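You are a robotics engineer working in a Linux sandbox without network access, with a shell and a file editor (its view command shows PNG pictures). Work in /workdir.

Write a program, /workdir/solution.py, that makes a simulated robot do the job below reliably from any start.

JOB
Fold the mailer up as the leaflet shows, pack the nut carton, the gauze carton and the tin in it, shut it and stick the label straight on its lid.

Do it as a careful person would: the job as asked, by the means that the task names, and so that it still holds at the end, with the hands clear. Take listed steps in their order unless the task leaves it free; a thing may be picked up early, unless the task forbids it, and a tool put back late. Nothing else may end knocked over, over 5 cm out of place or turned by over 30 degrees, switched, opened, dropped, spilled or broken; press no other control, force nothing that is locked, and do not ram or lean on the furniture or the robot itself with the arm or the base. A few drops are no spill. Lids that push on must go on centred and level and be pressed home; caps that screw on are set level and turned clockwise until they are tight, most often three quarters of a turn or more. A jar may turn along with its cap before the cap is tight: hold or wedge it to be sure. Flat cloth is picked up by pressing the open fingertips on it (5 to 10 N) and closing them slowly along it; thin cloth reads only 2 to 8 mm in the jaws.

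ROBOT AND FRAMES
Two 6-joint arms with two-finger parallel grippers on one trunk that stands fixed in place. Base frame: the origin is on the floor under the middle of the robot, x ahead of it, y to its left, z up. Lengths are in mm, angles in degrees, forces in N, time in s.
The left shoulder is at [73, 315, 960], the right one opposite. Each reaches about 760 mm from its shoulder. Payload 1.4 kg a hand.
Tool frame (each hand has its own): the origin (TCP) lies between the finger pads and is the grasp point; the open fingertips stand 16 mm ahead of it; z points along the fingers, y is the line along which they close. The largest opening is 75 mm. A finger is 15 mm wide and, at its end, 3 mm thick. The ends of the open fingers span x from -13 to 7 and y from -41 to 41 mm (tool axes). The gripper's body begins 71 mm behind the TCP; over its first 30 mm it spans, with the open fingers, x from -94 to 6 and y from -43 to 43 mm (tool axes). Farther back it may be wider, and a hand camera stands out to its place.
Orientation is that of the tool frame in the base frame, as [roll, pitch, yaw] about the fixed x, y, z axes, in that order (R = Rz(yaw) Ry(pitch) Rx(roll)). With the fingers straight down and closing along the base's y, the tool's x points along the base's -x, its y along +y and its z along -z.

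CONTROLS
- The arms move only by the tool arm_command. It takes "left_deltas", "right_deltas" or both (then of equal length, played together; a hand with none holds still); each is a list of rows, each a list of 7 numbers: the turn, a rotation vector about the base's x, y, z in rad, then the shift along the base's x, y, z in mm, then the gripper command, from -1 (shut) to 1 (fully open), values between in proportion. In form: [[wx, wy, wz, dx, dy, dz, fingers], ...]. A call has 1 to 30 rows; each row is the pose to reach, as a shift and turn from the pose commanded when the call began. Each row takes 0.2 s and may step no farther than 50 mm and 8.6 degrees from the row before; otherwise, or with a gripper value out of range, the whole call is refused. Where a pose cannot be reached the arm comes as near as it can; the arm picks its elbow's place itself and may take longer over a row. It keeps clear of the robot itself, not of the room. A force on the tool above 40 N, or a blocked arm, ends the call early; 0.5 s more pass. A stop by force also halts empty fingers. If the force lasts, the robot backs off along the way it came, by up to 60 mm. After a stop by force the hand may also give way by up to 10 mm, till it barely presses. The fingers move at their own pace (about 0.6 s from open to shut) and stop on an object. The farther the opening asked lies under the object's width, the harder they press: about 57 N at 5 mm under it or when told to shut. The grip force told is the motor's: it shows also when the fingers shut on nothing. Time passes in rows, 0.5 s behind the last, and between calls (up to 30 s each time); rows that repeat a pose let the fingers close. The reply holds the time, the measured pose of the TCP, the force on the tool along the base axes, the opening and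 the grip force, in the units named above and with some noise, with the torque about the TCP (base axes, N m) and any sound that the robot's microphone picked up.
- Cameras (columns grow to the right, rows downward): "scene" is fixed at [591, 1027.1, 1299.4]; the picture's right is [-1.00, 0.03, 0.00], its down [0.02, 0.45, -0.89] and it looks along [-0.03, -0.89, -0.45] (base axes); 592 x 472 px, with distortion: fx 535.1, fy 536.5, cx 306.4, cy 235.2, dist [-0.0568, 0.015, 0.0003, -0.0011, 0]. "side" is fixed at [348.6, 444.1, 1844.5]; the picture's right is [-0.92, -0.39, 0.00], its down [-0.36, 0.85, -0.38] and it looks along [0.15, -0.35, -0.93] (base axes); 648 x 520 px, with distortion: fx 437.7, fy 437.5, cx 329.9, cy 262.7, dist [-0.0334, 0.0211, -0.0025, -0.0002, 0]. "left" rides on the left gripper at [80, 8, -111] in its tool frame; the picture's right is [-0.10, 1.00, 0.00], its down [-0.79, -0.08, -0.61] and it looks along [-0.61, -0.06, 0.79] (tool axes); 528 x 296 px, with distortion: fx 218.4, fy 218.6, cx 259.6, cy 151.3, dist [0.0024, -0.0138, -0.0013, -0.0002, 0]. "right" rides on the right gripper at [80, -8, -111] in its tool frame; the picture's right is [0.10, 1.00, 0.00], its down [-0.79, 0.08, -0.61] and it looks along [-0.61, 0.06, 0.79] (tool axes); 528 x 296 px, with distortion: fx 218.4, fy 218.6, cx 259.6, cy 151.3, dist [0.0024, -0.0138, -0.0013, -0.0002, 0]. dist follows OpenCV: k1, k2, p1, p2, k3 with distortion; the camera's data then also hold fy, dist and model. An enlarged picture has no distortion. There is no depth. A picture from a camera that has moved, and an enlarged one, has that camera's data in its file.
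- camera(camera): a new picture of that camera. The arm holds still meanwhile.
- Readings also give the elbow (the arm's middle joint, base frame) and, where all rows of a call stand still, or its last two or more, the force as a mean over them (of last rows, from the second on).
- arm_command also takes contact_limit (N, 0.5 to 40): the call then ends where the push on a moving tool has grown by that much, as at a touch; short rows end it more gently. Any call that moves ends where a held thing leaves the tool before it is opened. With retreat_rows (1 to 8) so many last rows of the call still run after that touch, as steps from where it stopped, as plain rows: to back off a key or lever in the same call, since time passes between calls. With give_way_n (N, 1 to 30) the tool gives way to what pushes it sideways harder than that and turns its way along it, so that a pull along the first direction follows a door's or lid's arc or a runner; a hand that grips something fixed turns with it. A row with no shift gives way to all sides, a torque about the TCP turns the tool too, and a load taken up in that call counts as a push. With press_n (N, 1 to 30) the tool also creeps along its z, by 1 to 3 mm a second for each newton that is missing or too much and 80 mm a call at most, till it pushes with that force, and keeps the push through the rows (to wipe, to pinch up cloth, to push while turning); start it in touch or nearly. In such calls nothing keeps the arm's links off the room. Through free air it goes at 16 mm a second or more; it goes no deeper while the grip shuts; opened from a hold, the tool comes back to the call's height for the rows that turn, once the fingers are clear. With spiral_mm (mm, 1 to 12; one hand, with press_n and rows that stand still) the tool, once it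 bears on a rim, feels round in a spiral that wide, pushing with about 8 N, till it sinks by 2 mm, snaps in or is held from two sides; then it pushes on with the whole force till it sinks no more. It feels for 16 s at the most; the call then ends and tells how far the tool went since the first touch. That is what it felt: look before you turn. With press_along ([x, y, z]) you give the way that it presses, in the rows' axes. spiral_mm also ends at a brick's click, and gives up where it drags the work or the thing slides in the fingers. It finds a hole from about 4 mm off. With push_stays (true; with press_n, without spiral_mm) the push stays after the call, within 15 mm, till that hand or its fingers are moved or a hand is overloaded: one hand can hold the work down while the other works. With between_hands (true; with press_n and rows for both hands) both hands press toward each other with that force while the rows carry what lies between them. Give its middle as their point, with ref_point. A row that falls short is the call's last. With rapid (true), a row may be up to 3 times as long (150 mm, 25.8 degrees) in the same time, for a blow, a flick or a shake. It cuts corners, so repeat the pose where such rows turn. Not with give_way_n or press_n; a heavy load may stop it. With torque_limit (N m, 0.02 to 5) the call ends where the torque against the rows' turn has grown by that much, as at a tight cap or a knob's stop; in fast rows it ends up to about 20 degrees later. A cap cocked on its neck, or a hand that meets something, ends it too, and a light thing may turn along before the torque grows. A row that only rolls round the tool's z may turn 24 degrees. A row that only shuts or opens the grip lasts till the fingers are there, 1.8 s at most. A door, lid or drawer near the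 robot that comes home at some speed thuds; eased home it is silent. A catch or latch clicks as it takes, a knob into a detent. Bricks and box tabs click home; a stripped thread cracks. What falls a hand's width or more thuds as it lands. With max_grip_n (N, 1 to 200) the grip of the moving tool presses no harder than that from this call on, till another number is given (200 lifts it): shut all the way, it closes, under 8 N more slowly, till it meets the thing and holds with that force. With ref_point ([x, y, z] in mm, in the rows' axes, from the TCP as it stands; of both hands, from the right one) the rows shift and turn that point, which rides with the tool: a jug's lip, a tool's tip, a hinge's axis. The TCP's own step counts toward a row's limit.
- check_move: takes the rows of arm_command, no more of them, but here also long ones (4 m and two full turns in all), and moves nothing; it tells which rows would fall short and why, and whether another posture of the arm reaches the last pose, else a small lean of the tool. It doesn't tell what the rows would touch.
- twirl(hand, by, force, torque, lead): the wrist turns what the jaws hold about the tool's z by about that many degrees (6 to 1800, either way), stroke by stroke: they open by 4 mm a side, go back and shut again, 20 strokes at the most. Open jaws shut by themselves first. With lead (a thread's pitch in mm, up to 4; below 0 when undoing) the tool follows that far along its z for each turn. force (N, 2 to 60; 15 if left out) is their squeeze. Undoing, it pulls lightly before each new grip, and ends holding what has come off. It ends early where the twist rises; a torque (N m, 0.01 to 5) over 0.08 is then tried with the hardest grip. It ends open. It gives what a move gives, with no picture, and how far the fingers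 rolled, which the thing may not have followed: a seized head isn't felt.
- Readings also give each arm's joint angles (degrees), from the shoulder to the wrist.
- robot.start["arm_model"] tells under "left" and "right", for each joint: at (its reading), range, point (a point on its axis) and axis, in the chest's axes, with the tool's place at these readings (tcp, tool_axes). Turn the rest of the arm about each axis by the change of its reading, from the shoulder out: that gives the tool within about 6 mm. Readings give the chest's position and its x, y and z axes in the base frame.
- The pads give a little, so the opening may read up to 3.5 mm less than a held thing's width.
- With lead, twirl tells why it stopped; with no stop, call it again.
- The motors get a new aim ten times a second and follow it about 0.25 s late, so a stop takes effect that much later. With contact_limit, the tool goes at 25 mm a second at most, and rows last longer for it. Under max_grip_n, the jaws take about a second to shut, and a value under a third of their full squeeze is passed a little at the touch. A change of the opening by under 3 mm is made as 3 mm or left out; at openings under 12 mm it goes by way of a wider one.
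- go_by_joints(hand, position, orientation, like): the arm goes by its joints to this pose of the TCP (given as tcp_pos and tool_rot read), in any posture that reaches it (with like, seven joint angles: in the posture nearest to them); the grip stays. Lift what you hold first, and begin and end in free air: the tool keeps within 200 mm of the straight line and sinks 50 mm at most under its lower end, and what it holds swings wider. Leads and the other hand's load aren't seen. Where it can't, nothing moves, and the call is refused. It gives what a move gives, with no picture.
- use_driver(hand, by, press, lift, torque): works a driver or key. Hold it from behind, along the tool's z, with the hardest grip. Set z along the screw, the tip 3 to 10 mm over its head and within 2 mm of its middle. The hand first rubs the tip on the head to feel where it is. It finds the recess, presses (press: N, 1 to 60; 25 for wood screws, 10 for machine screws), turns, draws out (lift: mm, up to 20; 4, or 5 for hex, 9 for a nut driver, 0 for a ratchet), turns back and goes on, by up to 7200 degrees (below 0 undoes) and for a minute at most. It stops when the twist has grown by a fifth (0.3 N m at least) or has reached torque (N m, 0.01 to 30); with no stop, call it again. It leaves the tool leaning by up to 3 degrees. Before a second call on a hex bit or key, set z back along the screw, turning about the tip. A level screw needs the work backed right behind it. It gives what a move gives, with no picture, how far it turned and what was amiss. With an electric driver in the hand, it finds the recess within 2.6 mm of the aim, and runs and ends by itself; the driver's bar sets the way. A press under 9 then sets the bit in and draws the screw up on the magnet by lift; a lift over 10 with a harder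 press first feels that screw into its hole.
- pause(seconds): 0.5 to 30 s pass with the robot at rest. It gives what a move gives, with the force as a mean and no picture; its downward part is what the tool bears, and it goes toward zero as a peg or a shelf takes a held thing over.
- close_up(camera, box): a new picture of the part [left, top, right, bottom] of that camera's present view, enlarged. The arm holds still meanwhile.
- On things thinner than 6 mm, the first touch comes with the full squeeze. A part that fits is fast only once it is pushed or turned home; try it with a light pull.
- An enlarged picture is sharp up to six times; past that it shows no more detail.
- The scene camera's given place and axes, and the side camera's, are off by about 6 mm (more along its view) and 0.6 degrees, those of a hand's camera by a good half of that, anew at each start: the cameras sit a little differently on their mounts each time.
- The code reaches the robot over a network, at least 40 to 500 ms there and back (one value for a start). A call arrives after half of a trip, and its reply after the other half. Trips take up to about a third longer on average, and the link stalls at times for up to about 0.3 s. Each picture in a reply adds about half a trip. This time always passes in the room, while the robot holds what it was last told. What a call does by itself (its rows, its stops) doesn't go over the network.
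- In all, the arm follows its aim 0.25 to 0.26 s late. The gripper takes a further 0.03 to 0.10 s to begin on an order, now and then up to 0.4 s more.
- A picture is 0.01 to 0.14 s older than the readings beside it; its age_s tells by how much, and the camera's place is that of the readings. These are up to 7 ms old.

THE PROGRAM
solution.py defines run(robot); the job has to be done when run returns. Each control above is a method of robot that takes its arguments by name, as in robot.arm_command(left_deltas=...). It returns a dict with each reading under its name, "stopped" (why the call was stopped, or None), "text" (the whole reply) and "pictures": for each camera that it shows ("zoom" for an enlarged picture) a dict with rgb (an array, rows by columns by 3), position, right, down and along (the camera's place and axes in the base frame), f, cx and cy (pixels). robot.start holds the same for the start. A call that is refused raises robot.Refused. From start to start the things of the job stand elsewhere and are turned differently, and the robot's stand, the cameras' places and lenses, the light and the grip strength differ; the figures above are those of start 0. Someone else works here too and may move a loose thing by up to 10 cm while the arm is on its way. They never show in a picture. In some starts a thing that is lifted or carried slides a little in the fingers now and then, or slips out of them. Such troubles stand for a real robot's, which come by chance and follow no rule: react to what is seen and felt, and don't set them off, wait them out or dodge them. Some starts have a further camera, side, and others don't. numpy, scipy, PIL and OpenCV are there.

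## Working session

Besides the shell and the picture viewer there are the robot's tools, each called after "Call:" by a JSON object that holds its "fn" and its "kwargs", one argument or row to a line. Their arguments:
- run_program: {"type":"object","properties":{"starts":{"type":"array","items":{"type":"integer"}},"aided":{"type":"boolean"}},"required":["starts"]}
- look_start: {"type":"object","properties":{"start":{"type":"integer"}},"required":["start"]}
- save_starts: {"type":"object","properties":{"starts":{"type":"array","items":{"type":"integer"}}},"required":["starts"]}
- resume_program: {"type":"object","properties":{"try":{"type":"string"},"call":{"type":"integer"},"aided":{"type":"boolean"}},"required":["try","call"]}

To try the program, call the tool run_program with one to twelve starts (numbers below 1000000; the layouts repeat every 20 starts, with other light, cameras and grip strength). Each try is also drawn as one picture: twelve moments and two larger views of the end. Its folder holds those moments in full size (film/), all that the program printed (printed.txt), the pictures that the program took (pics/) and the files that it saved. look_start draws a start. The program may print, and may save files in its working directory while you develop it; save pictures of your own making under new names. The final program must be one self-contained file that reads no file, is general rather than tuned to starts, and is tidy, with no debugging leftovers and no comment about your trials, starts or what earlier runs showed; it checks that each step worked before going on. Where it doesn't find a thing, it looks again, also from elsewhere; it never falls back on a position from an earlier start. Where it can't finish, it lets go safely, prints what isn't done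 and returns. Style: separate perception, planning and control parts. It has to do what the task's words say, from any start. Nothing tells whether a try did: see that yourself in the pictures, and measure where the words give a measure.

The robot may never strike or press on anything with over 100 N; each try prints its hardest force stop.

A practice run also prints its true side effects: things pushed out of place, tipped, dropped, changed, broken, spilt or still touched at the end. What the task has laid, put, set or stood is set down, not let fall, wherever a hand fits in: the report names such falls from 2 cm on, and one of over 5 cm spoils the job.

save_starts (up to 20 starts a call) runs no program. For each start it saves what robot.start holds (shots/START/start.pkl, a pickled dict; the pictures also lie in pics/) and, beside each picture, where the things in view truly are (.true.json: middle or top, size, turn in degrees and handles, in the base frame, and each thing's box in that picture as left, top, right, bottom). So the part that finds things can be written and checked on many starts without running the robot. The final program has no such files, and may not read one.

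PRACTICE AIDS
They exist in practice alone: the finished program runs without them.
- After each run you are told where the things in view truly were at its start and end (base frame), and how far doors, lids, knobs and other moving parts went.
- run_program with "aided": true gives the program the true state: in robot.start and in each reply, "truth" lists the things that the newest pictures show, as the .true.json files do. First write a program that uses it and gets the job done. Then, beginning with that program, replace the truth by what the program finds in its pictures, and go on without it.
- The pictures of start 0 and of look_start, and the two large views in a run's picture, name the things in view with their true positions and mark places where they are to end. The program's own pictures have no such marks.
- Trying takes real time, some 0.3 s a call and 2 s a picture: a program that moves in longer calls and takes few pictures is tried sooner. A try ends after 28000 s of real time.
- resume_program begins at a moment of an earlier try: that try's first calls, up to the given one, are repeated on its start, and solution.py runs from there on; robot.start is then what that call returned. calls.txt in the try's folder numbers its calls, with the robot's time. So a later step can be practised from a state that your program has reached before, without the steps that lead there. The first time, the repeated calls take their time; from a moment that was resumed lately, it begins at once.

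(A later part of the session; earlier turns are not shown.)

Call:
{"fn": "resume_program", "kwargs": {
  "try": "046_start1",
  "call": 233,
  "aided": true
}}

```text
start 1: the program ran to its end; ended at 815 s after 46 calls; force stops 0; side effects: parcel left side is still touched; parcel left inner is still touched; picture: runs/047_start1/film.png
truly, at the start (base frame, mm): mailer middle [404.0, -60.0, 741.0], turned -97.0 degrees; nut carton middle [609.0, 330.0, 758.0], turned 74.0 degrees; mailer inside top [408.0, -60.0, 743.0], turned -97.0 degrees; gauze carton middle [537.0, 351.0, 758.0], turned 74.0 degrees; tin middle [462.0, 372.0, 758.0], turned 74.0 degrees; label middle [484.0, -322.0, 815.0], turned -72.0 degrees; mailer right inner wall middle [379.0, -259.0, 741.0], turned to 0.0 degrees (shut 90.0, open 0.0); mailer right wall top middle [384.0, -222.0, 741.0], turned to 0.0 degrees (shut 90.0, open 0.0); label feeder middle [522.0, -309.0, 777.0], turned -72.0 degrees; mailer right outer wall middle [388.0, -183.0, 741.0], turned to -0.0 degrees (shut 90.0, open 0.0); mailer right front ear middle [303.0, -157.0, 741.0], turned to -0.0 degrees (shut 90.0, open 0.0); mailer right back ear middle [478.0, -179.0, 741.0], turned to 0.0 degrees (shut 90.0, open 0.0); order parts board middle [537.0, 351.0, 745.0], turned 74.0 degrees; mailer right lid wing middle [567.0, -184.0, 741.0], turned to 0.0 degrees (shut 90.0, open 0.0); mailer front wall middle [315.0, -49.0, 741.0], turned to 0.0 degrees (shut 90.0, open 0.0)
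truly, at the end (base frame, mm): mailer middle [292.0, 143.0, 983.0], turned -145.0 degrees; nut carton middle [609.0, 330.0, 758.0], turned 74.0 degrees; mailer inside top [294.0, 139.0, 984.0], turned -145.0 degrees; gauze carton middle [537.0, 351.0, 758.0], turned 74.0 degrees; tin middle [462.0, 372.0, 758.0], turned 74.0 degrees; label middle [484.0, -322.0, 815.0], turned -72.0 degrees; mailer left outer wall middle [369.0, 188.0, 1014.0], turned to 90.4 degrees (shut 90.0, open 0.0); mailer left inner wall middle [365.0, 184.0, 1018.0], turned to 122.4 degrees (shut 90.0, open 0.0); mailer left front ear middle [347.0, 215.0, 1024.0], turned to 89.9 degrees (shut 90.0, open 0.0); mailer left wall top middle [373.0, 180.0, 1050.0], turned to 57.1 degrees (shut 90.0, open 0.0); mailer left back ear middle [393.0, 148.0, 1009.0], turned to 90.0 degrees (shut 90.0, open 0.0); mailer front wall middle [264.0, 185.0, 1030.0], turned to 80.1 degrees (shut 90.0, open 0.0); mailer back wall middle [335.0, 82.0, 1000.0], turned to 65.5 degrees (shut 90.0, open 0.0); mailer left lid wing middle [443.0, 115.0, 1073.0], turned to 0.0 degrees (shut 90.0, open 0.0); mailer lid middle [359.0, 55.0, 1078.0], turned to 21.3 degrees (shut 90.0, open 0.0); mailer right lid wing middle [275.0, -4.0, 1082.0], turned to 0.6 degrees (shut 90.0, open 0.0)
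truly, parts that move: mailer right inner wall turns from 90 (shut) to 0 (open) degrees: 0 at the start, 0 to 1.2 on the way, 1.2 at the end; mailer right wall top turns from 90 (shut) to 0 (open) degrees: 0 at the start, -0.2 to 1.2 on the way, 1 at the end; mailer right outer wall turns from 90 (shut) to 0 (open) degrees: -0 at the start, -0 to 0.2 on the way, -0 at the end; mailer right front ear turns from 90 (shut) to 0 (open) degrees: -0 at the start, -0.8 to -0 on the way, -0.8 at the end; mailer right back ear turns from 90 (shut) to 0 (open) degrees: 0 at the start, -1.3 to 0 on the way, -1.3 at the end; mailer right lid wing turns from 90 (shut) to 0 (open) degrees: 0 at the start, 0 to 0.7 on the way, 0.6 at the end; mailer front wall turns from 90 (shut) to 0 (open) degrees: 0 at the start, 0 to 80.1 on the way, 80.1 at the end; mailer left front ear turns from 90 (shut) to 0 (open) degrees: 100.6 at the start, 89.3 to 108.2 on the way, 89.9 at the end
plan 1s work z [ 0.5  0.3 -0.9] x [-0.  -0.9 -0.3] -> [-0.   0.3 -0.9] [-0.  -0.9 -0.3] hold [52.  2.  6.] z [-0.6  0.2 -0.7] x [ 0.5 -0.6 -0.6]
light 20.5 l[-79.5 3.8 35.4] e[-5.3 7.3 -15.7] F[-2. -7. 14.] M[-4. -4. 1.] 0 0 iL=111 oL=90 tL=51 feL=89 beL=89 F=75 B=63
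front 20.1 r[38.9 -50.7 52. ] e[-3.6 -5.2 1.4] F[0. -4. 2.] M[-0. 14. 2.] 1 0 iL=112 oL=90 tL=53 feL=89 beL=89 F=77 B=64
off 20.1 r[51.6 -116.7 90.6] e[0.1 -1.6 -2.1] F[-1. 3. -1.] M[-0. 14. 1.] 1 0 iL=112 oL=90 tL=53 feL=89 beL=89 F=78 B=64
back 9.6 r[58.4 45.7 196.2] e[-14.7 -11.5 6.8] F[2. 9. -3.] M[6. 1. 9.] -5 4 iL=122 oL=90 tL=58 feL=90 beL=90 tuck=-2 F=79 B=64
off 9.6 r[122.8 174.2 151.2] e[-1. -0.8 6.4] F[1. 9. -2.] M[-0. 9. 2.] 0 0 iL=121 oL=90 tL=57 feL=90 beL=90 F=80 B=64 lid=23
hard 8.2 l[-81.7 17.9 24.3] e[-3.1 -6.7 -4.6] F[-1. 1. 5.] M[0. 10. 3.] 0 1 iL=122 oL=90 tL=58 feL=90 beL=90 F=80 B=65 lid=23
down 10.9 l[-81. 17.3 16.5] e[-3.8 -6.1 -6.9] F[-1. -1. 10.] M[-0. 9. 1.] 0 0 oL=90 iL=121 feL=90 tL=56 beL=90 F=80 B=65 lid=23
down 12.5 l[-80.2 17.5 10.4] e[-4.6 -6.4 -8.7] F[-1. 0. 13.] M[-0. 9. 2.] 0 0 oL=90 iL=121 feL=90 tL=54 beL=90 F=80 B=65 lid=23
down 12.5 l[-81. 16.8 9.7] e[-3.8 -5.6 -8.1] F[-0. 2. 19.] M[-0. 9. 1.] 0 0 oL=90 iL=121 feL=90 tL=54 beL=90 F=80 B=65 lid=23
down 12.5 l[-85.9 13.1 4.6] e[1.1 -1.9 -3. ] F[-1. 2. 25.] M[-0. 9. 1.] 0 0 oL=90 iL=121 feL=90 beL=90 tL=54 F=80 B=65 lid=23
hard 8.6 l[-82.3 16.8 9.5] e[-2.5 -5.6 -7.9] F[-2. 1. 20.] M[-0. 9. 1.] 0 0 oL=90 iL=123 feL=90 beL=90 tL=56 F=80 B=66 lid=23
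look ?tuck ?feR ?beR ?oR ?tR ?iR M[-165. -112. 243.] -75 13 F=80 B=66 lid=21 feL=90 beL=90 oL=90 tL=57 iL=122
   saw [ 295.4  144.3 -143.9] tilt=12 F=80 B=66 lid=22 feL=90 beL=90 oL=90 tL=57 iL=122
```

View /workdir/runs/047_start1/mont0.jpg

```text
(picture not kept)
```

```bash
cd /workdir
cat /tmp/s.py - > /tmp/e.py <<'E'
@guarded
def run(robot):
    w,r,j=setup(robot);G=w.ground[:3,:3];hand,other='left','right'
    work,hold=j.pair(hand,*sweeping(w,'front','front',(-25,-123.9),(0,1),14,150,120,fan(facing(G@(0,.5,-1),G[:,1]),range(-24,37,12),range(-36,37,12),range(-84,85,14),(1,.3,.1))),[(0,40,25),(.3,60,25),(.6,78,25)],20)
    top=len(work)-6;j.hold(other,hold);j.travel(hand,work[0]);r.move({hand:work[1:top-3]},speed=6);T=work[top]
    for a,f,t in ((141,2,10),(141,2,30),(141,2,90),(152,6,10),(160,10,10),(168,15,10)):
        F=w.panels(front=a)['front'];P=behind(F,'front',(-25,-123.9),(0,1),14,T.pose[:3,:3])
        r.move({hand:work[top-3:top]+[Goal(P,0,f*F[:3,2])]},speed=5)
        for _ in range(t//10): r.wait(10)
        r.say(f'{a} {f} {t}',[hand]);r.move({hand:work[top+1:-1]},speed=5);r.wait(2);r.say('rest',[])
E
./mk.sh 037 started < /tmp/e.py && ./fk.sh | cut -c1-200 | tail -22
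```

```text
resume 037_start1 call ['126', '287.9'] 287.9
plan 0s work z [ 0.4  0.2 -0.9] x [-0.9  0.1 -0.4] -> [ 0.4  0.2 -0.9] [-0.9  0.1 -0.4] hold [36. 27.  4.] z [-0.5 -0.3 -0.8] x [ 0.7 -0.7 -0.2]
calls 16 sim 241.20000000000005 cpu 0.9451754093170166
```

Call:
{"fn": "resume_program", "kwargs": {
  "try": "037_start1",
  "call": 126,
  "aided": true
}}

```text
start 1: the program ran to its end; ended at 544 s after 38 calls; force stops 0; side effects: parcel is still touched; picture: runs/048_start1/film.png
truly, at the start (base frame, mm): mailer middle [404.0, -60.0, 741.0], turned -97.0 degrees; nut carton middle [609.0, 330.0, 758.0], turned 74.0 degrees; mailer inside top [408.0, -60.0, 743.0], turned -97.0 degrees; gauze carton middle [537.0, 351.0, 758.0], turned 74.0 degrees; tin middle [462.0, 372.0, 758.0], turned 74.0 degrees; label middle [484.0, -322.0, 815.0], turned -72.0 degrees; mailer right inner wall middle [379.0, -259.0, 741.0], turned to 0.0 degrees (shut 90.0, open 0.0); mailer right wall top middle [384.0, -222.0, 741.0], turned to 0.0 degrees (shut 90.0, open 0.0); label feeder middle [522.0, -309.0, 777.0], turned -72.0 degrees; mailer right outer wall middle [388.0, -183.0, 741.0], turned to -0.0 degrees (shut 90.0, open 0.0); mailer right front ear middle [303.0, -157.0, 741.0], turned to -0.0 degrees (shut 90.0, open 0.0); mailer right back ear middle [478.0, -179.0, 741.0], turned to 0.0 degrees (shut 90.0, open 0.0); order parts board middle [537.0, 351.0, 745.0], turned 74.0 degrees; mailer right lid wing middle [567.0, -184.0, 741.0], turned to 0.0 degrees (shut 90.0, open 0.0); mailer front wall middle [315.0, -49.0, 741.0], turned to 0.0 degrees (shut 90.0, open 0.0)
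truly, at the end (base frame, mm): mailer middle [395.0, -3.0, 741.0], turned -95.0 degrees; nut carton middle [609.0, 330.0, 758.0], turned 74.0 degrees; mailer inside top [399.0, -3.0, 743.0], turned -95.0 degrees; gauze carton middle [537.0, 351.0, 758.0], turned 74.0 degrees; tin middle [462.0, 372.0, 758.0], turned 74.0 degrees; label middle [484.0, -322.0, 815.0], turned -72.0 degrees; mailer front wall middle [345.0, 1.0, 776.0], turned to 96.9 degrees (shut 90.0, open 0.0); mailer back wall middle [481.0, -10.0, 755.0], turned to 22.7 degrees (shut 90.0, open 0.0); mailer right back ear middle [471.0, -118.0, 755.0], turned to 0.5 degrees (shut 90.0, open 0.0); mailer left front ear middle [337.0, 104.0, 777.0], turned to -45.3 degrees (shut 90.0, open 0.0); mailer right outer wall middle [385.0, -126.0, 741.0], turned to 0.0 degrees (shut 90.0, open 0.0); mailer right front ear middle [320.0, -99.0, 777.0], turned to -45.3 degrees (shut 90.0, open 0.0); mailer right wall top middle [381.0, -165.0, 742.0], turned to 0.0 degrees (shut 90.0, open 0.0); mailer left outer wall middle [405.0, 121.0, 741.0], turned to -0.0 degrees (shut 90.0, open 0.0); mailer lid middle [562.0, -17.0, 789.0], turned to -0.6 degrees (shut 90.0, open 0.0); mailer right lid wing middle [553.0, -120.0, 789.0], turned to 0.8 degrees (shut 90.0, open 0.0)
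truly, parts that move: mailer right inner wall turns from 90 (shut) to 0 (open) degrees: 0 at the start, 0 to 0 on the way, -0 at the end; mailer right wall top turns from 90 (shut) to 0 (open) degrees: 0 at the start, 0 to 0 on the way, 0 at the end; mailer right outer wall turns from 90 (shut) to 0 (open) degrees: -0 at the start, -0 to 0.3 on the way, 0 at the end; mailer right front ear turns from 90 (shut) to 0 (open) degrees: -0 at the start, -78.9 to -0 on the way, -45.3 at the end; mailer right back ear turns from 90 (shut) to 0 (open) degrees: 0 at the start, 0 to 0.5 on the way, 0.5 at the end; mailer right lid wing turns from 90 (shut) to 0 (open) degrees: 0 at the start, 0 to 0.8 on the way, 0.8 at the end; mailer front wall turns from 90 (shut) to 0 (open) degrees: 0 at the start, 0 to 161.6 on the way, 96.9 at the end; mailer left front ear turns from 90 (shut) to 0 (open) degrees: 0 at the start, -78.9 to 0 on the way, -45.3 at the end
plan 0s work z [ 0.4  0.2 -0.9] x [-0.9  0.1 -0.4] -> [ 0.4  0.2 -0.9] [-0.9  0.1 -0.4] hold [36. 27.  4.] z [-0.5 -0.3 -0.8] x [ 0.7 -0.7 -0.2]
141 2 10 l[-28.6 -22. 34.8] e[3.6 8.7 4.2] F[-3. -7. 4.] M[-1. -5. 1.] 1 0 F=136 B=23 feL=-3 feR=-3
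rest M[-1. -5. 1.] 1 0 F=81 B=23
141 2 30 l[-24.8 -16.7 38.4] e[-0.2 3.4 0.6] F[-3. -7. 4.] M[-1. -4. 1.] -0 0 F=137 B=23 feL=-4 feR=-4
rest M[-1. -4. 1.] -0 0 F=82 B=23
141 2 90 l[-25. -16.6 37.9] e[0. 3.2 1.1] F[-3. -6. 4.] M[-1. -4. 1.] -0 0 F=137 B=23 feL=-5 feR=-5
rest M[-1. -4. 1.] -0 0 F=82 B=23
152 6 10 l[-25.7 -10.2 31.2] e[0.7 3.4 -1. ] F[-2. -7. 9.] M[-1. -4. 1.] -0 0 F=146 B=23 feL=-28 feR=-28
rest M[-1. -4. 1.] -0 0 F=87 B=23 feL=-13 feR=-13
160 10 10 l[-25.8 -3.8 20.8] e[0.8 0.8 2.4] F[-1. -6. 11.] M[-1. -4. 1.] -0 0 F=159 feL=-72 B=23 feR=-72
rest M[-1. -4. 1.] -0 0 F=95 B=23 feL=-41 feR=-41
168 15 10 l[-25.6 -3.1 17.6] e[0.6 2.9 -1.7] F[-3. -9. 21.] M[-1. -4. 1.] -0 0 F=162 feL=-79 B=23 feR=-79
rest M[-1. -4. 1.] -0 0 F=97 B=23 feL=-45 feR=-45
```

```bash
cd /workdir && ls && wc -l src/*.py && cat mk.sh && cat /tmp/s.py
```

```text
blank_rect.png
exp_back.py
exp_start.py
fake.py
fk.sh
hd.sh
lay.py
leaflet.png
lib.py
mk.sh
pics
runs
shots
solution.py
src
start0
truths.pkl
  193 src/ctl.py
  120 src/dev.py
  125 src/geo.py
  163 src/job.py
  141 src/model.py
  451 src/plan.py
  357 src/world.py
 1550 total
#!/bin/bash
# usage: mk.sh [run_dir checkpoint] < experiment   -> solution.py ; prints the call number to resume from
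cd /workdir
cat src/geo.py src/model.py src/world.py $(ls src/see.py src/plan.py 2>/dev/null) src/ctl.py $(ls src/job.py 2>/dev/null) src/dev.py > lib.py
cp lib.py solution.py
if [ -n "$1" ]; then python3 - "$1" "$2" <<'PY'
import sys,glob,zlib,base64
d=glob.glob(f'runs/{sys.argv[1]}*')[0]
f=sorted(glob.glob(f'{d}/ck_{sys.argv[2]}_*.pkl'))[0];t=float(f.split('_')[-1][:-4])
L=[l.split() for l in open(d+'/calls.txt') if 'pause' in l]
print('resume',d.split('/')[1],'call',min(L,key=lambda l:abs(float(l[1])-t))[:2],t)
open('solution.py','a').write(f"\nCK='{base64.b64encode(zlib.compress(open(f,'rb').read())).decode()}'\n")
PY
fi
cat >> solution.py
def setup(robot):
    w,r=restore(robot,CK);j=DevJob(r);j.table_edge=245
    j.planner.things['feeder']=apply(flat_frame(522,-309,-72),filled(_block(-60,60,-85,60,0,76),12));return w,r,j
```

```bash
cd /workdir && cat src/geo.py src/model.py src/ctl.py
```

```text
from functools import lru_cache, partial
from heapq import heappop, heappush
from itertools import count, product

import cv2
import numpy as np
from scipy.optimize import nnls
from scipy.spatial import ConvexHull
from scipy.spatial.transform import Rotation

TABLE = 740.0
UP = np.array([0.0, 0.0, 1.0])


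def vec(*v):
    return np.array(v, float)


def unit(v):
    v = np.asarray(v, float)
    return v / np.linalg.norm(v)


def rot(axis, degrees):
    return cv2.Rodrigues(unit(axis) * np.radians(degrees))[0]


def rot_of(rotvec):
    return cv2.Rodrigues(np.asarray(rotvec, float))[0]


def rotvec_of(R):
    return Rotation.from_matrix(R).as_rotvec()


def frame(R=None, p=None):
    T = np.eye(4)
    if R is not None:
        T[:3, :3] = R
    if p is not None:
        T[:3, 3] = p
    return T


def about(pivot, axis, degrees):
    R = rot(axis, degrees)
    return frame(R, pivot - R @ pivot)


def inverse(T):
    return frame(T[:3, :3].T, -T[:3, :3].T @ T[:3, 3])


def apply(T, points):
    return np.asarray(points, float) @ T[:3, :3].T + T[:3, 3]


def flat_frame(x, y, yaw, z=TABLE):
    return frame(rot(UP, yaw), (x, y, z))


def yaw_of(T):
    return np.degrees(np.arctan2(T[1, 0], T[0, 0]))


def wrap(a, period=360.0):
    return (a + period / 2) % period - period / 2


def blend(A, B, s):
    return frame(rot_of(s * rotvec_of(B[:3, :3] @ A[:3, :3].T)) @ A[:3, :3], (1 - s) * A[:3, 3] + s * B[:3, 3])


def apart(A, B):
    """Distance (mm) and angle (degrees) between two poses."""
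    return (np.linalg.norm(A[:3, 3] - B[:3, 3]),
            np.degrees(np.linalg.norm(rotvec_of(B[:3, :3] @ A[:3, :3].T))))


def aim(z, x):
    """Tool orientation with the fingers along z and the camera's side towards x."""
    z = unit(z)
    y = unit(np.cross(z, x))
    return np.column_stack([np.cross(y, z), y, z])


BASE = {'left': vec(60, 300, 960), 'right': vec(60, -300, 960)}
SIDE = {'left': 1.0, 'right': -1.0}
LIMITS = np.array([[-148, 173], [-88, 118], [2, 175], [-88, 88], [2, 178], [-118, 118]], float)
UPPER, FORE, FORE_BEND, WRIST = 264.0, np.hypot(245, 60), np.arctan2(60, 245), 74.0
WRIST_IN_TOOL = vec(-44, 0, -166.3)


def joints_for(hand, T):
    """Joint angles (degrees) that put the tool at T, or None out of reach."""
    w = apply(T, WRIST_IN_TOOL) - BASE[hand]
    swing = np.arctan2(w[1], w[0])
    c, s = np.cos(swing), np.sin(swing)
    R = np.array([[c, s, 0], [-s, c, 0], [0, 0, 1]]) @ T[:3, :3]
    pitch = np.arctan2(-R[2, 2], R[0, 2])
    yaw = np.arcsin(np.clip(R[1, 2], -1, 1))
    roll = np.arctan2(R[1, 0], R[1, 1])
    r = np.hypot(w[0], w[1]) - 20 - WRIST * np.cos(pitch)
    z = w[2] + WRIST * np.sin(pitch)
    bend = (r * r + z * z - UPPER ** 2 - FORE ** 2) / (2 * UPPER * FORE)
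    if abs(bend) > 1:
        return None
    bend = np.arccos(bend)
    q2 = np.arctan2(r, z) - np.arctan2(FORE * np.sin(bend), UPPER + FORE * np.cos(bend))
    q3 = bend + FORE_BEND
    q4 = pitch - q2 - (q3 - np.pi / 2)
    k = SIDE[hand]
    return np.degrees([-k * swing, q2, q3, q4, np.pi / 2 + k * yaw, -k * roll])


def link_frames(hand, q):
    """Frames after each of the six joints, then the tool's."""
    k = SIDE[hand]
    steps = [(BASE[hand], UP, -k * q[0]), ((20, 0, 0), (0, 1, 0), q[1]), ((0, 0, UPPER), (0, 1, 0), q[2] - 90),
             ((245, 0, 60), (0, 1, 0), q[3]), ((WRIST, 0, 0), UP, k * (q[4] - 90)), ((0, 0, 0), (1, 0, 0), -k * q[5])]
    T, out = np.eye(4), []
    for p, axis, angle in steps:
        T = T @ frame(rot(axis, angle), p)
        out.append(T)
    return out + [T @ frame(rot((0, 1, 0), 90), (166.3, 0, -44))]


CARD = 3.0


def _mirrored(half):
    return half + [(-x, y) for x, y in half[::-1]]


def _panels():
    """name: (parent, point on the crease, direction in which the panel leaves it, outline, indices of creased edges)."""
    ear = [(85, 56.8), (129.7, 56.8), (133.6, 60.7), (133.6, 106.2), (108.9, 120.3), (85, 122)]
    panels = {
        'base': (None, (0, 0), (1, 0), _mirrored([(88.3, -54.1), (88.3, 54.1)]), (0, 1, 2, 3)),
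        'front': ('base', (0, -54.1), (0, -1), _mirrored([(1e-3, -113), (5.4, -114.5), (9.4, -118.5), (10.9, -123.9),
                                                          (85, -123.9), (85, -54.1)]), (4, 5, 6)),
        'back': ('base', (0, 54.1), (0, 1), _mirrored([(85, 54.1), (85, 125.2)]), (0, 1, 2, 3)),
        'lid': ('back', (0, 125.2), (0, 1), _mirrored([(77, 125.2), (77, 229)]), (0, 1, 2, 3)),
        'tuck': ('lid', (0, 229), (0, 1), _mirrored([(71.9, 229), (71.9, 270.6), (70.3, 278.6), (65.5, 286),
                                                     (58.4, 290.7), (50.2, 292.4)]), (11,)),
    }
    for tag, k in (('L', -1), ('R', 1)):
        sided = {
            'front_ear': ('front', 85, [(x, -y) for x, y in ear], (5,)),
            'back_ear': ('back', 85, ear, (5,)),
            'outer': ('base', 88.3, [(88.3, -55), (159.2, -55), (159.2, 55), (88.3, 55)], (1, 3)),
            'top': ('outer' + tag, 159.2, [(159.2, -51), (166.1, -51), (166.1, 51), (159.2, 51)], (1, 3)),
            'inner': ('top' + tag, 166.1, [(166.1, -51), (233, -47.9), (233, -38.5), (235.8, -37), (235.8, -19),
                                           (233, -17.5), (233, 17.5), (235.8, 19), (235.8, 37), (233, 38.5),
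                                           (233, 47.9), (166.1, 51)], (11,)),
            'wing': ('lid', 77, [(77, 126.8), (86.5, 128), (96.8, 131.7), (107.2, 137.7), (117.3, 146.3),
                                 (127.5, 157.2), (137.7, 170.3), (137.7, 199.7), (77, 221.3)], (8,)),
        }
        for name, (parent, x0, outline, creased) in sided.items():
            panels[name + tag] = (parent, (k * x0, 0), (k, 0), [(k * x, y) for x, y in outline], creased)
    return panels


PANELS = _panels()
CREASES = [name for name in PANELS if name != 'base']


def panel_frames(base, folds):
    """For each panel, the frame that takes its points in the flat blank to where they are. Beside the creases'
    angles, folds may hold the tilt by which the whole mailer has rocked back on its back crease, and its roll
    over a side crease (to the right if positive)."""
    roll = folds.get('roll', 0.0)
    if roll:
        base = base @ about(vec(np.sign(roll) * PANELS['outerR'][1][0], 0, CARD / 2), (0, 1, 0), roll)
    frames = {'base': base @ about(vec(*PANELS['back'][1], CARD / 2), (-1, 0, 0), folds.get('tilt', 0.0))}
    for name in CREASES:
        parent, point, out = PANELS[name][:3]
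        frames[name] = frames[parent] @ about(vec(*point, CARD / 2), (out[1], -out[0], 0), folds.get(name, 0.0))
    return frames


def crease_line(frames, crease):
    """A point on a crease, and the axis about which its panel folds up."""
    F, (_, point, out) = frames[crease], PANELS[crease][:3]
    return apply(F, (*point, CARD / 2)), F[:3, :3] @ (out[1], -out[0], 0)


def _block(x0, x1, y0, y1, z0, z1):
    return np.array([(x, y, z) for x in (x0, x1) for y in (y0, y1) for z in (z0, z1)], float)


def hand_solids(hand, gap):
    """Convex pieces of a gripper (corner points, tool frame): fingers first, then body and camera."""
    sections = [(16, -3.5, 2), (-9, -21, 5.5), (-35, -45, 16), (-49, -62, 22), (-62, -93, 22)]
    solids = []
    for k in (-1, 1):
        rings = [[(x, k * (gap / 2 + y), z) for x in (back, 6.5) for y in (0, thick)] for z, back, thick in sections]
        solids += [np.array(a + b, float) for a, b in zip(rings, rings[1:])]
    wide = max(43, gap / 2 + 22)
    y = 8 * SIDE[hand]
    return solids + [_block(-94, 6.5, -wide, wide, -71, -60), _block(-88, 4, -43, 43, -90, -71),
                     _block(-94, -12, -32, 32, -200, -90), _block(-12, 80, y - 6, y + 6, -128, -116),
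                     _block(74, 106, y - 13, y + 13, -138, -105)]


ARM_SOLIDS = [(1, _block(-35, 35, -38, 38, -35, 300)), (2, _block(-35, 280, -38, 38, 20, 95)),
              (3, _block(-30, 105, -35, 35, -30, 100))]


def hand_camera_mount(hand):
    return MOUNTS[hand]


MOUNTS = {}


class View:
    """A picture with its camera; pose takes camera axes (right, down, along) to the base frame."""

    def __init__(self, picture, camera=None, postures=None):
        self.rgb, self.camera, self.postures = picture['rgb'], camera, postures
        u, _, vt = np.linalg.svd(np.column_stack([picture['right'], picture['down'], picture['along']]))
        self.pose = self.given = frame(u @ vt, picture['position'])
        if camera in BASE:
            self.mount = hand_camera_mount(camera)
        self.f = vec(picture['f'], picture.get('fy', picture['f']))
        self.centre = vec(picture['cx'], picture['cy'])
        self.dist = np.array(picture.get('dist', np.zeros(5)), float)
        self.size = vec(self.rgb.shape[1], self.rgb.shape[0])
        self.mask = np.zeros(self.rgb.shape[:2], np.uint8)
        log = np.log(cv2.GaussianBlur(self.rgb.astype(np.float32), (0, 0), 0.7) + 40)
        red = np.exp(log[..., 0])
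        level = cv2.GaussianBlur(cv2.dilate(red, np.ones((9, 9))), (0, 0), 2)
        tint = cv2.GaussianBlur(log[..., 0] - log[..., 2], (0, 0), 0.7)
        self.slope_x, self.slope_y = (np.dstack([cv2.Sobel(red, -1, *d, scale=1 / 8) / level,
                                                 cv2.Sobel(tint, -1, *d, scale=1 / 8)]) for d in ((1, 0), (0, 1)))
        self.card = np.clip((tint - 0.15) / 0.1, 0, 1)

    def project(self, points, pose=None):
        c = apply(inverse(self.pose if pose is None else pose), points)
        n = np.clip(c[..., :2] / np.maximum(c[..., 2:], 5.0), -20, 20)
        x, y = n[..., 0], n[..., 1]
        r2 = np.minimum(x * x + y * y, 2.2)
        k1, k2, p1, p2 = self.dist[:4]
        xs, ys = np.clip(x, -1.5, 1.5), np.clip(y, -1.5, 1.5)
        bent = np.stack([2 * p1 * xs * ys + p2 * (r2 + 2 * xs * xs), p1 * (r2 + 2 * ys * ys) + 2 * p2 * xs * ys], -1)
        return (n * (1 + k1 * r2 + k2 * r2 * r2)[..., None] + bent) * self.f + self.centre

    def rays(self, pixels):
        K = np.array([[self.f[0], 0, self.centre[0]], [0, self.f[1], self.centre[1]], [0, 0, 1]])
        n = cv2.undistortPoints(np.asarray(pixels, float).reshape(-1, 1, 2), K, self.dist)[:, 0]
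        return np.column_stack([n, np.ones(len(n))]) @ self.pose[:3, :3].T

    def on_level(self, pixels, z):
        d = self.rays(pixels)
        return self.pose[:3, 3] + d * ((z - self.pose[2, 3]) / np.minimum(d[:, 2], -1e-3))[:, None]

    def inside(self, pixels, border=2):
        return ((pixels >= border) & (pixels <= self.size - 1 - border)).all(-1)


def sample(image, pixels):
    p = np.asarray(pixels, np.float32)
    flat = p.reshape(-1, p.shape[-2] if p.ndim > 2 else 1, 2)
    out = cv2.remap(image, flat[..., 0], flat[..., 1], cv2.INTER_LINEAR, borderMode=cv2.BORDER_REPLICATE)
    return out.reshape(p.shape[:-1] + image.shape[2:])


DEAD_UP, DEAD_DOWN = vec(.33, 1.28, .72, .75, .72, .55), vec(.33, 1.4, 1.1, .75, .72, .55)


def read_pose(reply, hand):
    return frame(Rotation.from_euler('xyz', reply[hand + '_tool_rot'], degrees=True).as_matrix(), reply[hand + '_tcp_pos'])


def lead(heading):
    """How far a joint's aim has to run ahead of it to overcome its friction."""
    return heading * np.where(heading > 0, DEAD_UP, DEAD_DOWN)


class Rig:
    """Drives the soft arms to true poses, and takes pictures."""

    def __init__(self, robot, world):
        self.robot, self.world, self.reply = robot, world, robot.start
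        self.aimed = {h: read_pose(self.reply, h) for h in HANDS}
        self.heading = {h: np.zeros(6) for h in HANDS}
        self.gap = {h: min(75.0, self.reply[h + '_finger_gap']) for h in HANDS}
        self.push = {h: np.zeros(3) for h in HANDS}
        self.sounds, self.adrift = [], set()
        for hand in HANDS:
            MOUNTS[hand] = inverse(self.aimed[hand]) @ View(robot.start['pictures'][hand]).given
        self.cameras = {name: View(p, name, self.postures()) for name, p in robot.start['pictures'].items()}
        self.goal = {h: self.tool(h) for h in HANDS}

    def joints(self, hand):
        q = joints_for(hand, read_pose(self.reply, hand))
        coarse = np.delete(np.array(self.reply[hand + '_joint angles'], float), 2)
        return coarse if q is None or np.abs(q - coarse).max() > 0.5 else (q + coarse) / 2

    def posture(self, hand):
        return Posture(hand, self.joints(hand), self.heading[hand], max(0.0, self.reply[hand + '_finger_gap']))

    def postures(self):
        return {h: self.posture(h) for h in HANDS}

    def tool(self, hand):
        return self.world.tool(self.posture(hand))

    def tip(self, hand):
        return apply(self.tool(hand), TIP)

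    def force(self, hand):
        return np.array(self.reply.get(hand + '_mean force', self.reply[hand + '_ft_force']), float)

    def met_nothing(self, hand):
        """Whether the pushing fingertips have run ahead of their goal as they do in free air."""
        push = self.push[hand]
        return (self.tip(hand) - apply(self.goal[hand], TIP)) @ push > 2.2 * push @ push

    def opening(self, hand):
        return self.reply[hand + '_finger_gap']

    def _joints_to_read(self, hand, pose, heading, error):
        """The joint readings at which the tool truly has this pose; error is the last known read-to-true step."""
        for _ in range(2):
            read = pose @ inverse(error)
            q = joints_for(hand, read)
            if q is None:
                raise Failed(f'the {hand} arm cannot reach {np.round(pose[:3, 3])}')
            error = inverse(read) @ self.world.tool(Posture(hand, q, heading, 0))
        exact = joints_for(hand, pose @ inverse(error))
        return q if exact is None else exact, error

    def _aims(self, hand, goals):
        """Poses to command for these goals, ahead of them by the joints' friction and the push; with the headings."""
        last, heading, out = self.joints(hand), self.heading[hand].copy(), []
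        error = inverse(link_frames(hand, last)[-1]) @ self.tool(hand)
        play = self.world.x[self.world.at[hand]][18:24]
        for goal in goals:
            q, error = self._joints_to_read(hand, goal.pose, heading, error)
            turned = np.where(np.abs(q - last) > 0.12, np.sign(q - last), heading)
            q += (turned - heading) * play
            last = np.where((q - last) * turned > 0, q, last)
            heading = turned
            aim = np.clip(q + lead(heading) + strain(hand, q, goal.push), LIMITS[:, 0] + .7, LIMITS[:, 1] - .7)
            out.append((link_frames(hand, aim)[-1], goal.gap, heading))
        return out

    def _resample(self, paths, speed, turn):
        """Cut the hands' paths, which have equally many goals, into rows of at most this length and turn."""
        rows = {h: [] for h in paths}
        last = {h: Goal(self.goal[h], self.gap[h], self.push[h]) for h in paths}
        for i in range(max(map(len, paths.values()))):
            ends = {h: p[min(i, len(p) - 1)] for h, p in paths.items()}
            ends = {h: g if isinstance(g, Goal) else Goal(g) for h, g in ends.items()}
            parts = 1 + int(max(max(*np.divide(apart(last[h].pose, ends[h].pose), (speed, turn)),
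                                    np.linalg.norm(ends[h].push - last[h].push) / 2) for h in paths))
            for h, b in ends.items():
                a = last[h]
                gap = a.gap if b.gap is None else b.gap
                rows[h] += [Goal(blend(a.pose, b.pose, s), a.gap + s * (gap - a.gap), a.push + s * (b.push - a.push))
                            for s in np.arange(1, parts + 1) / parts]
                last[h] = rows[h][-1]
        return rows

    def _send(self, aims, **options):
        """Play rows of (pose, opening, heading). Returns False if the robot ended them early."""
        steps = {h: [] for h in aims}
        for i in range(len(next(iter(aims.values())))):
            before = {h: steps[h][-1][0] if steps[h] else self.aimed[h] for h in aims}
            parts = 1 + int(max(max(np.divide(apart(before[h], aims[h][i][0]), (48, 8.3))) for h in aims))
            for h in aims:
                pose, gap, heading = aims[h][i]
                steps[h] += [(blend(before[h], pose, (k + 1) / parts), gap, heading) for k in range(parts)]
        for first in range(0, len(next(iter(steps.values()))), 30):
            rows = {}
            for h, todo in steps.items():
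                A = self.aimed[h]
                rows[h + '_deltas'] = [np.r_[rotvec_of(P[:3, :3] @ A[:3, :3].T), P[:3, 3] - A[:3, 3],
                                             np.clip(gap / 37.5 - 1, -1, 1)].tolist() for P, gap, _ in todo[first:first + 30]]
            self.reply = self.robot.arm_command(**rows, **options)
            for h, todo in steps.items():
                self.aimed[h], self.gap[h], self.heading[h] = todo[first:first + 30][-1]
            self.after_call()
            if self.reply['stopped'] or 'out of reach' in self.reply['text']:
                for h in [h for h in steps if self.reply['stopped'] or h + ' hand out of reach' in self.reply['text']]:
                    self.adrift.add(h)
                    self.aimed[h] = read_pose(self.reply, h)
                    self.goal[h], self.push[h] = self.tool(h), np.zeros(3)
                return False
        return True

    def after_call(self):
        pass

    def move(self, paths, speed=25.0, turn=6.0, dwell=1, **options):
        """Lead one hand or both through goals (or bare poses). Speed and turn are per row."""
        rows = self._resample(paths, speed, turn)
        aims = {h: self._aims(h, r) for h, r in rows.items()}
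        for h, r in rows.items():
            self.goal[h], self.push[h] = r[-1].pose, r[-1].push
        return self._send({h: a + a[-1:] * dwell for h, a in aims.items()}, **options)

    def regain(self, hand):
        """After a call that ended early the commanded pose is unknown: in free air, command it anew."""
        if hand in self.adrift:
            pose = read_pose(self.reply, hand)
            try:
                self.reply = self.robot.go_by_joints(
                    hand=hand, position=pose[:3, 3].tolist(),
                    orientation=Rotation.from_matrix(pose[:3, :3]).as_euler('xyz', degrees=True).tolist())
            except self.robot.Refused:
                return
            self.aimed[hand], self.goal[hand] = pose, self.tool(hand)
            self.adrift.remove(hand)

    def wait(self, seconds):
        self.reply = self.robot.pause(seconds=seconds)
        self.after_call()

    def settle(self, hand, within=1.0, tries=4):
        """In free air, nudge the joints until the fingertip is this near its goal. Returns how near it is."""
        for attempt in range(tries + 1):
            miss = np.linalg.norm(self.tip(hand) - apply(self.goal[hand], TIP))
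            if miss <= within or attempt == tries:
                return miss
            now, heading = self.joints(hand), self.heading[hand]
            frames = link_frames(hand, now)
            q, _ = self._joints_to_read(hand, self.goal[hand], heading, inverse(frames[6]) @ self.tool(hand))
            levers = np.radians(joint_levers(hand, frames, apply(frames[6], TIP))).T
            wanted, best = apply(self.goal[hand], TIP) - self.tip(hand), None
            for flips in np.ndindex(2, 1, 2, 2, 2, 1):
                way = np.where(flips, -1, 1) * np.where(heading == 0, 1, heading)
                A = np.vstack([levers, np.eye(6) * 0.6]) * way
                size, cost = nnls(A, np.r_[wanted, 0.6 * (q - now)])
                cost += 0.35 * sum(flips)
                if best is None or cost < best[0]:
                    best = cost, way, size * way
            _, way, change = best
            play = self.world.x[self.world.at[hand]][18:24]
            aim = np.where(way == heading, joints_for(hand, self.aimed[hand]), now + lead(way) + 2 * play * way) + change
            aim = np.clip(aim, LIMITS[:, 0] + .7, LIMITS[:, 1] - .7)
            self._send({hand: [(link_frames(hand, aim)[-1], self.gap[hand], way)] * 2})

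    def picture(self, camera, around=None):
        """A new view; with points to keep in it, an enlarged one."""
        if around is None:
            picture = self.robot.camera(camera=camera)['pictures'][camera]
        else:
            whole = self.cameras[camera]
            whole.postures = self.postures()
            pixels = whole.project(around, self.world.camera_pose(whole))
            low = np.clip(pixels.min(0) - 4, 0, whole.size - 40)
            high = np.clip(pixels.max(0) + 4, low + 40, whole.size)
            picture = self.robot.close_up(camera=camera, box=[int(v) for v in (*low, *high)])['pictures']['zoom']
        view = View(picture, camera, self.postures())
        view.pose = self.world.camera_pose(view)
        return view
```

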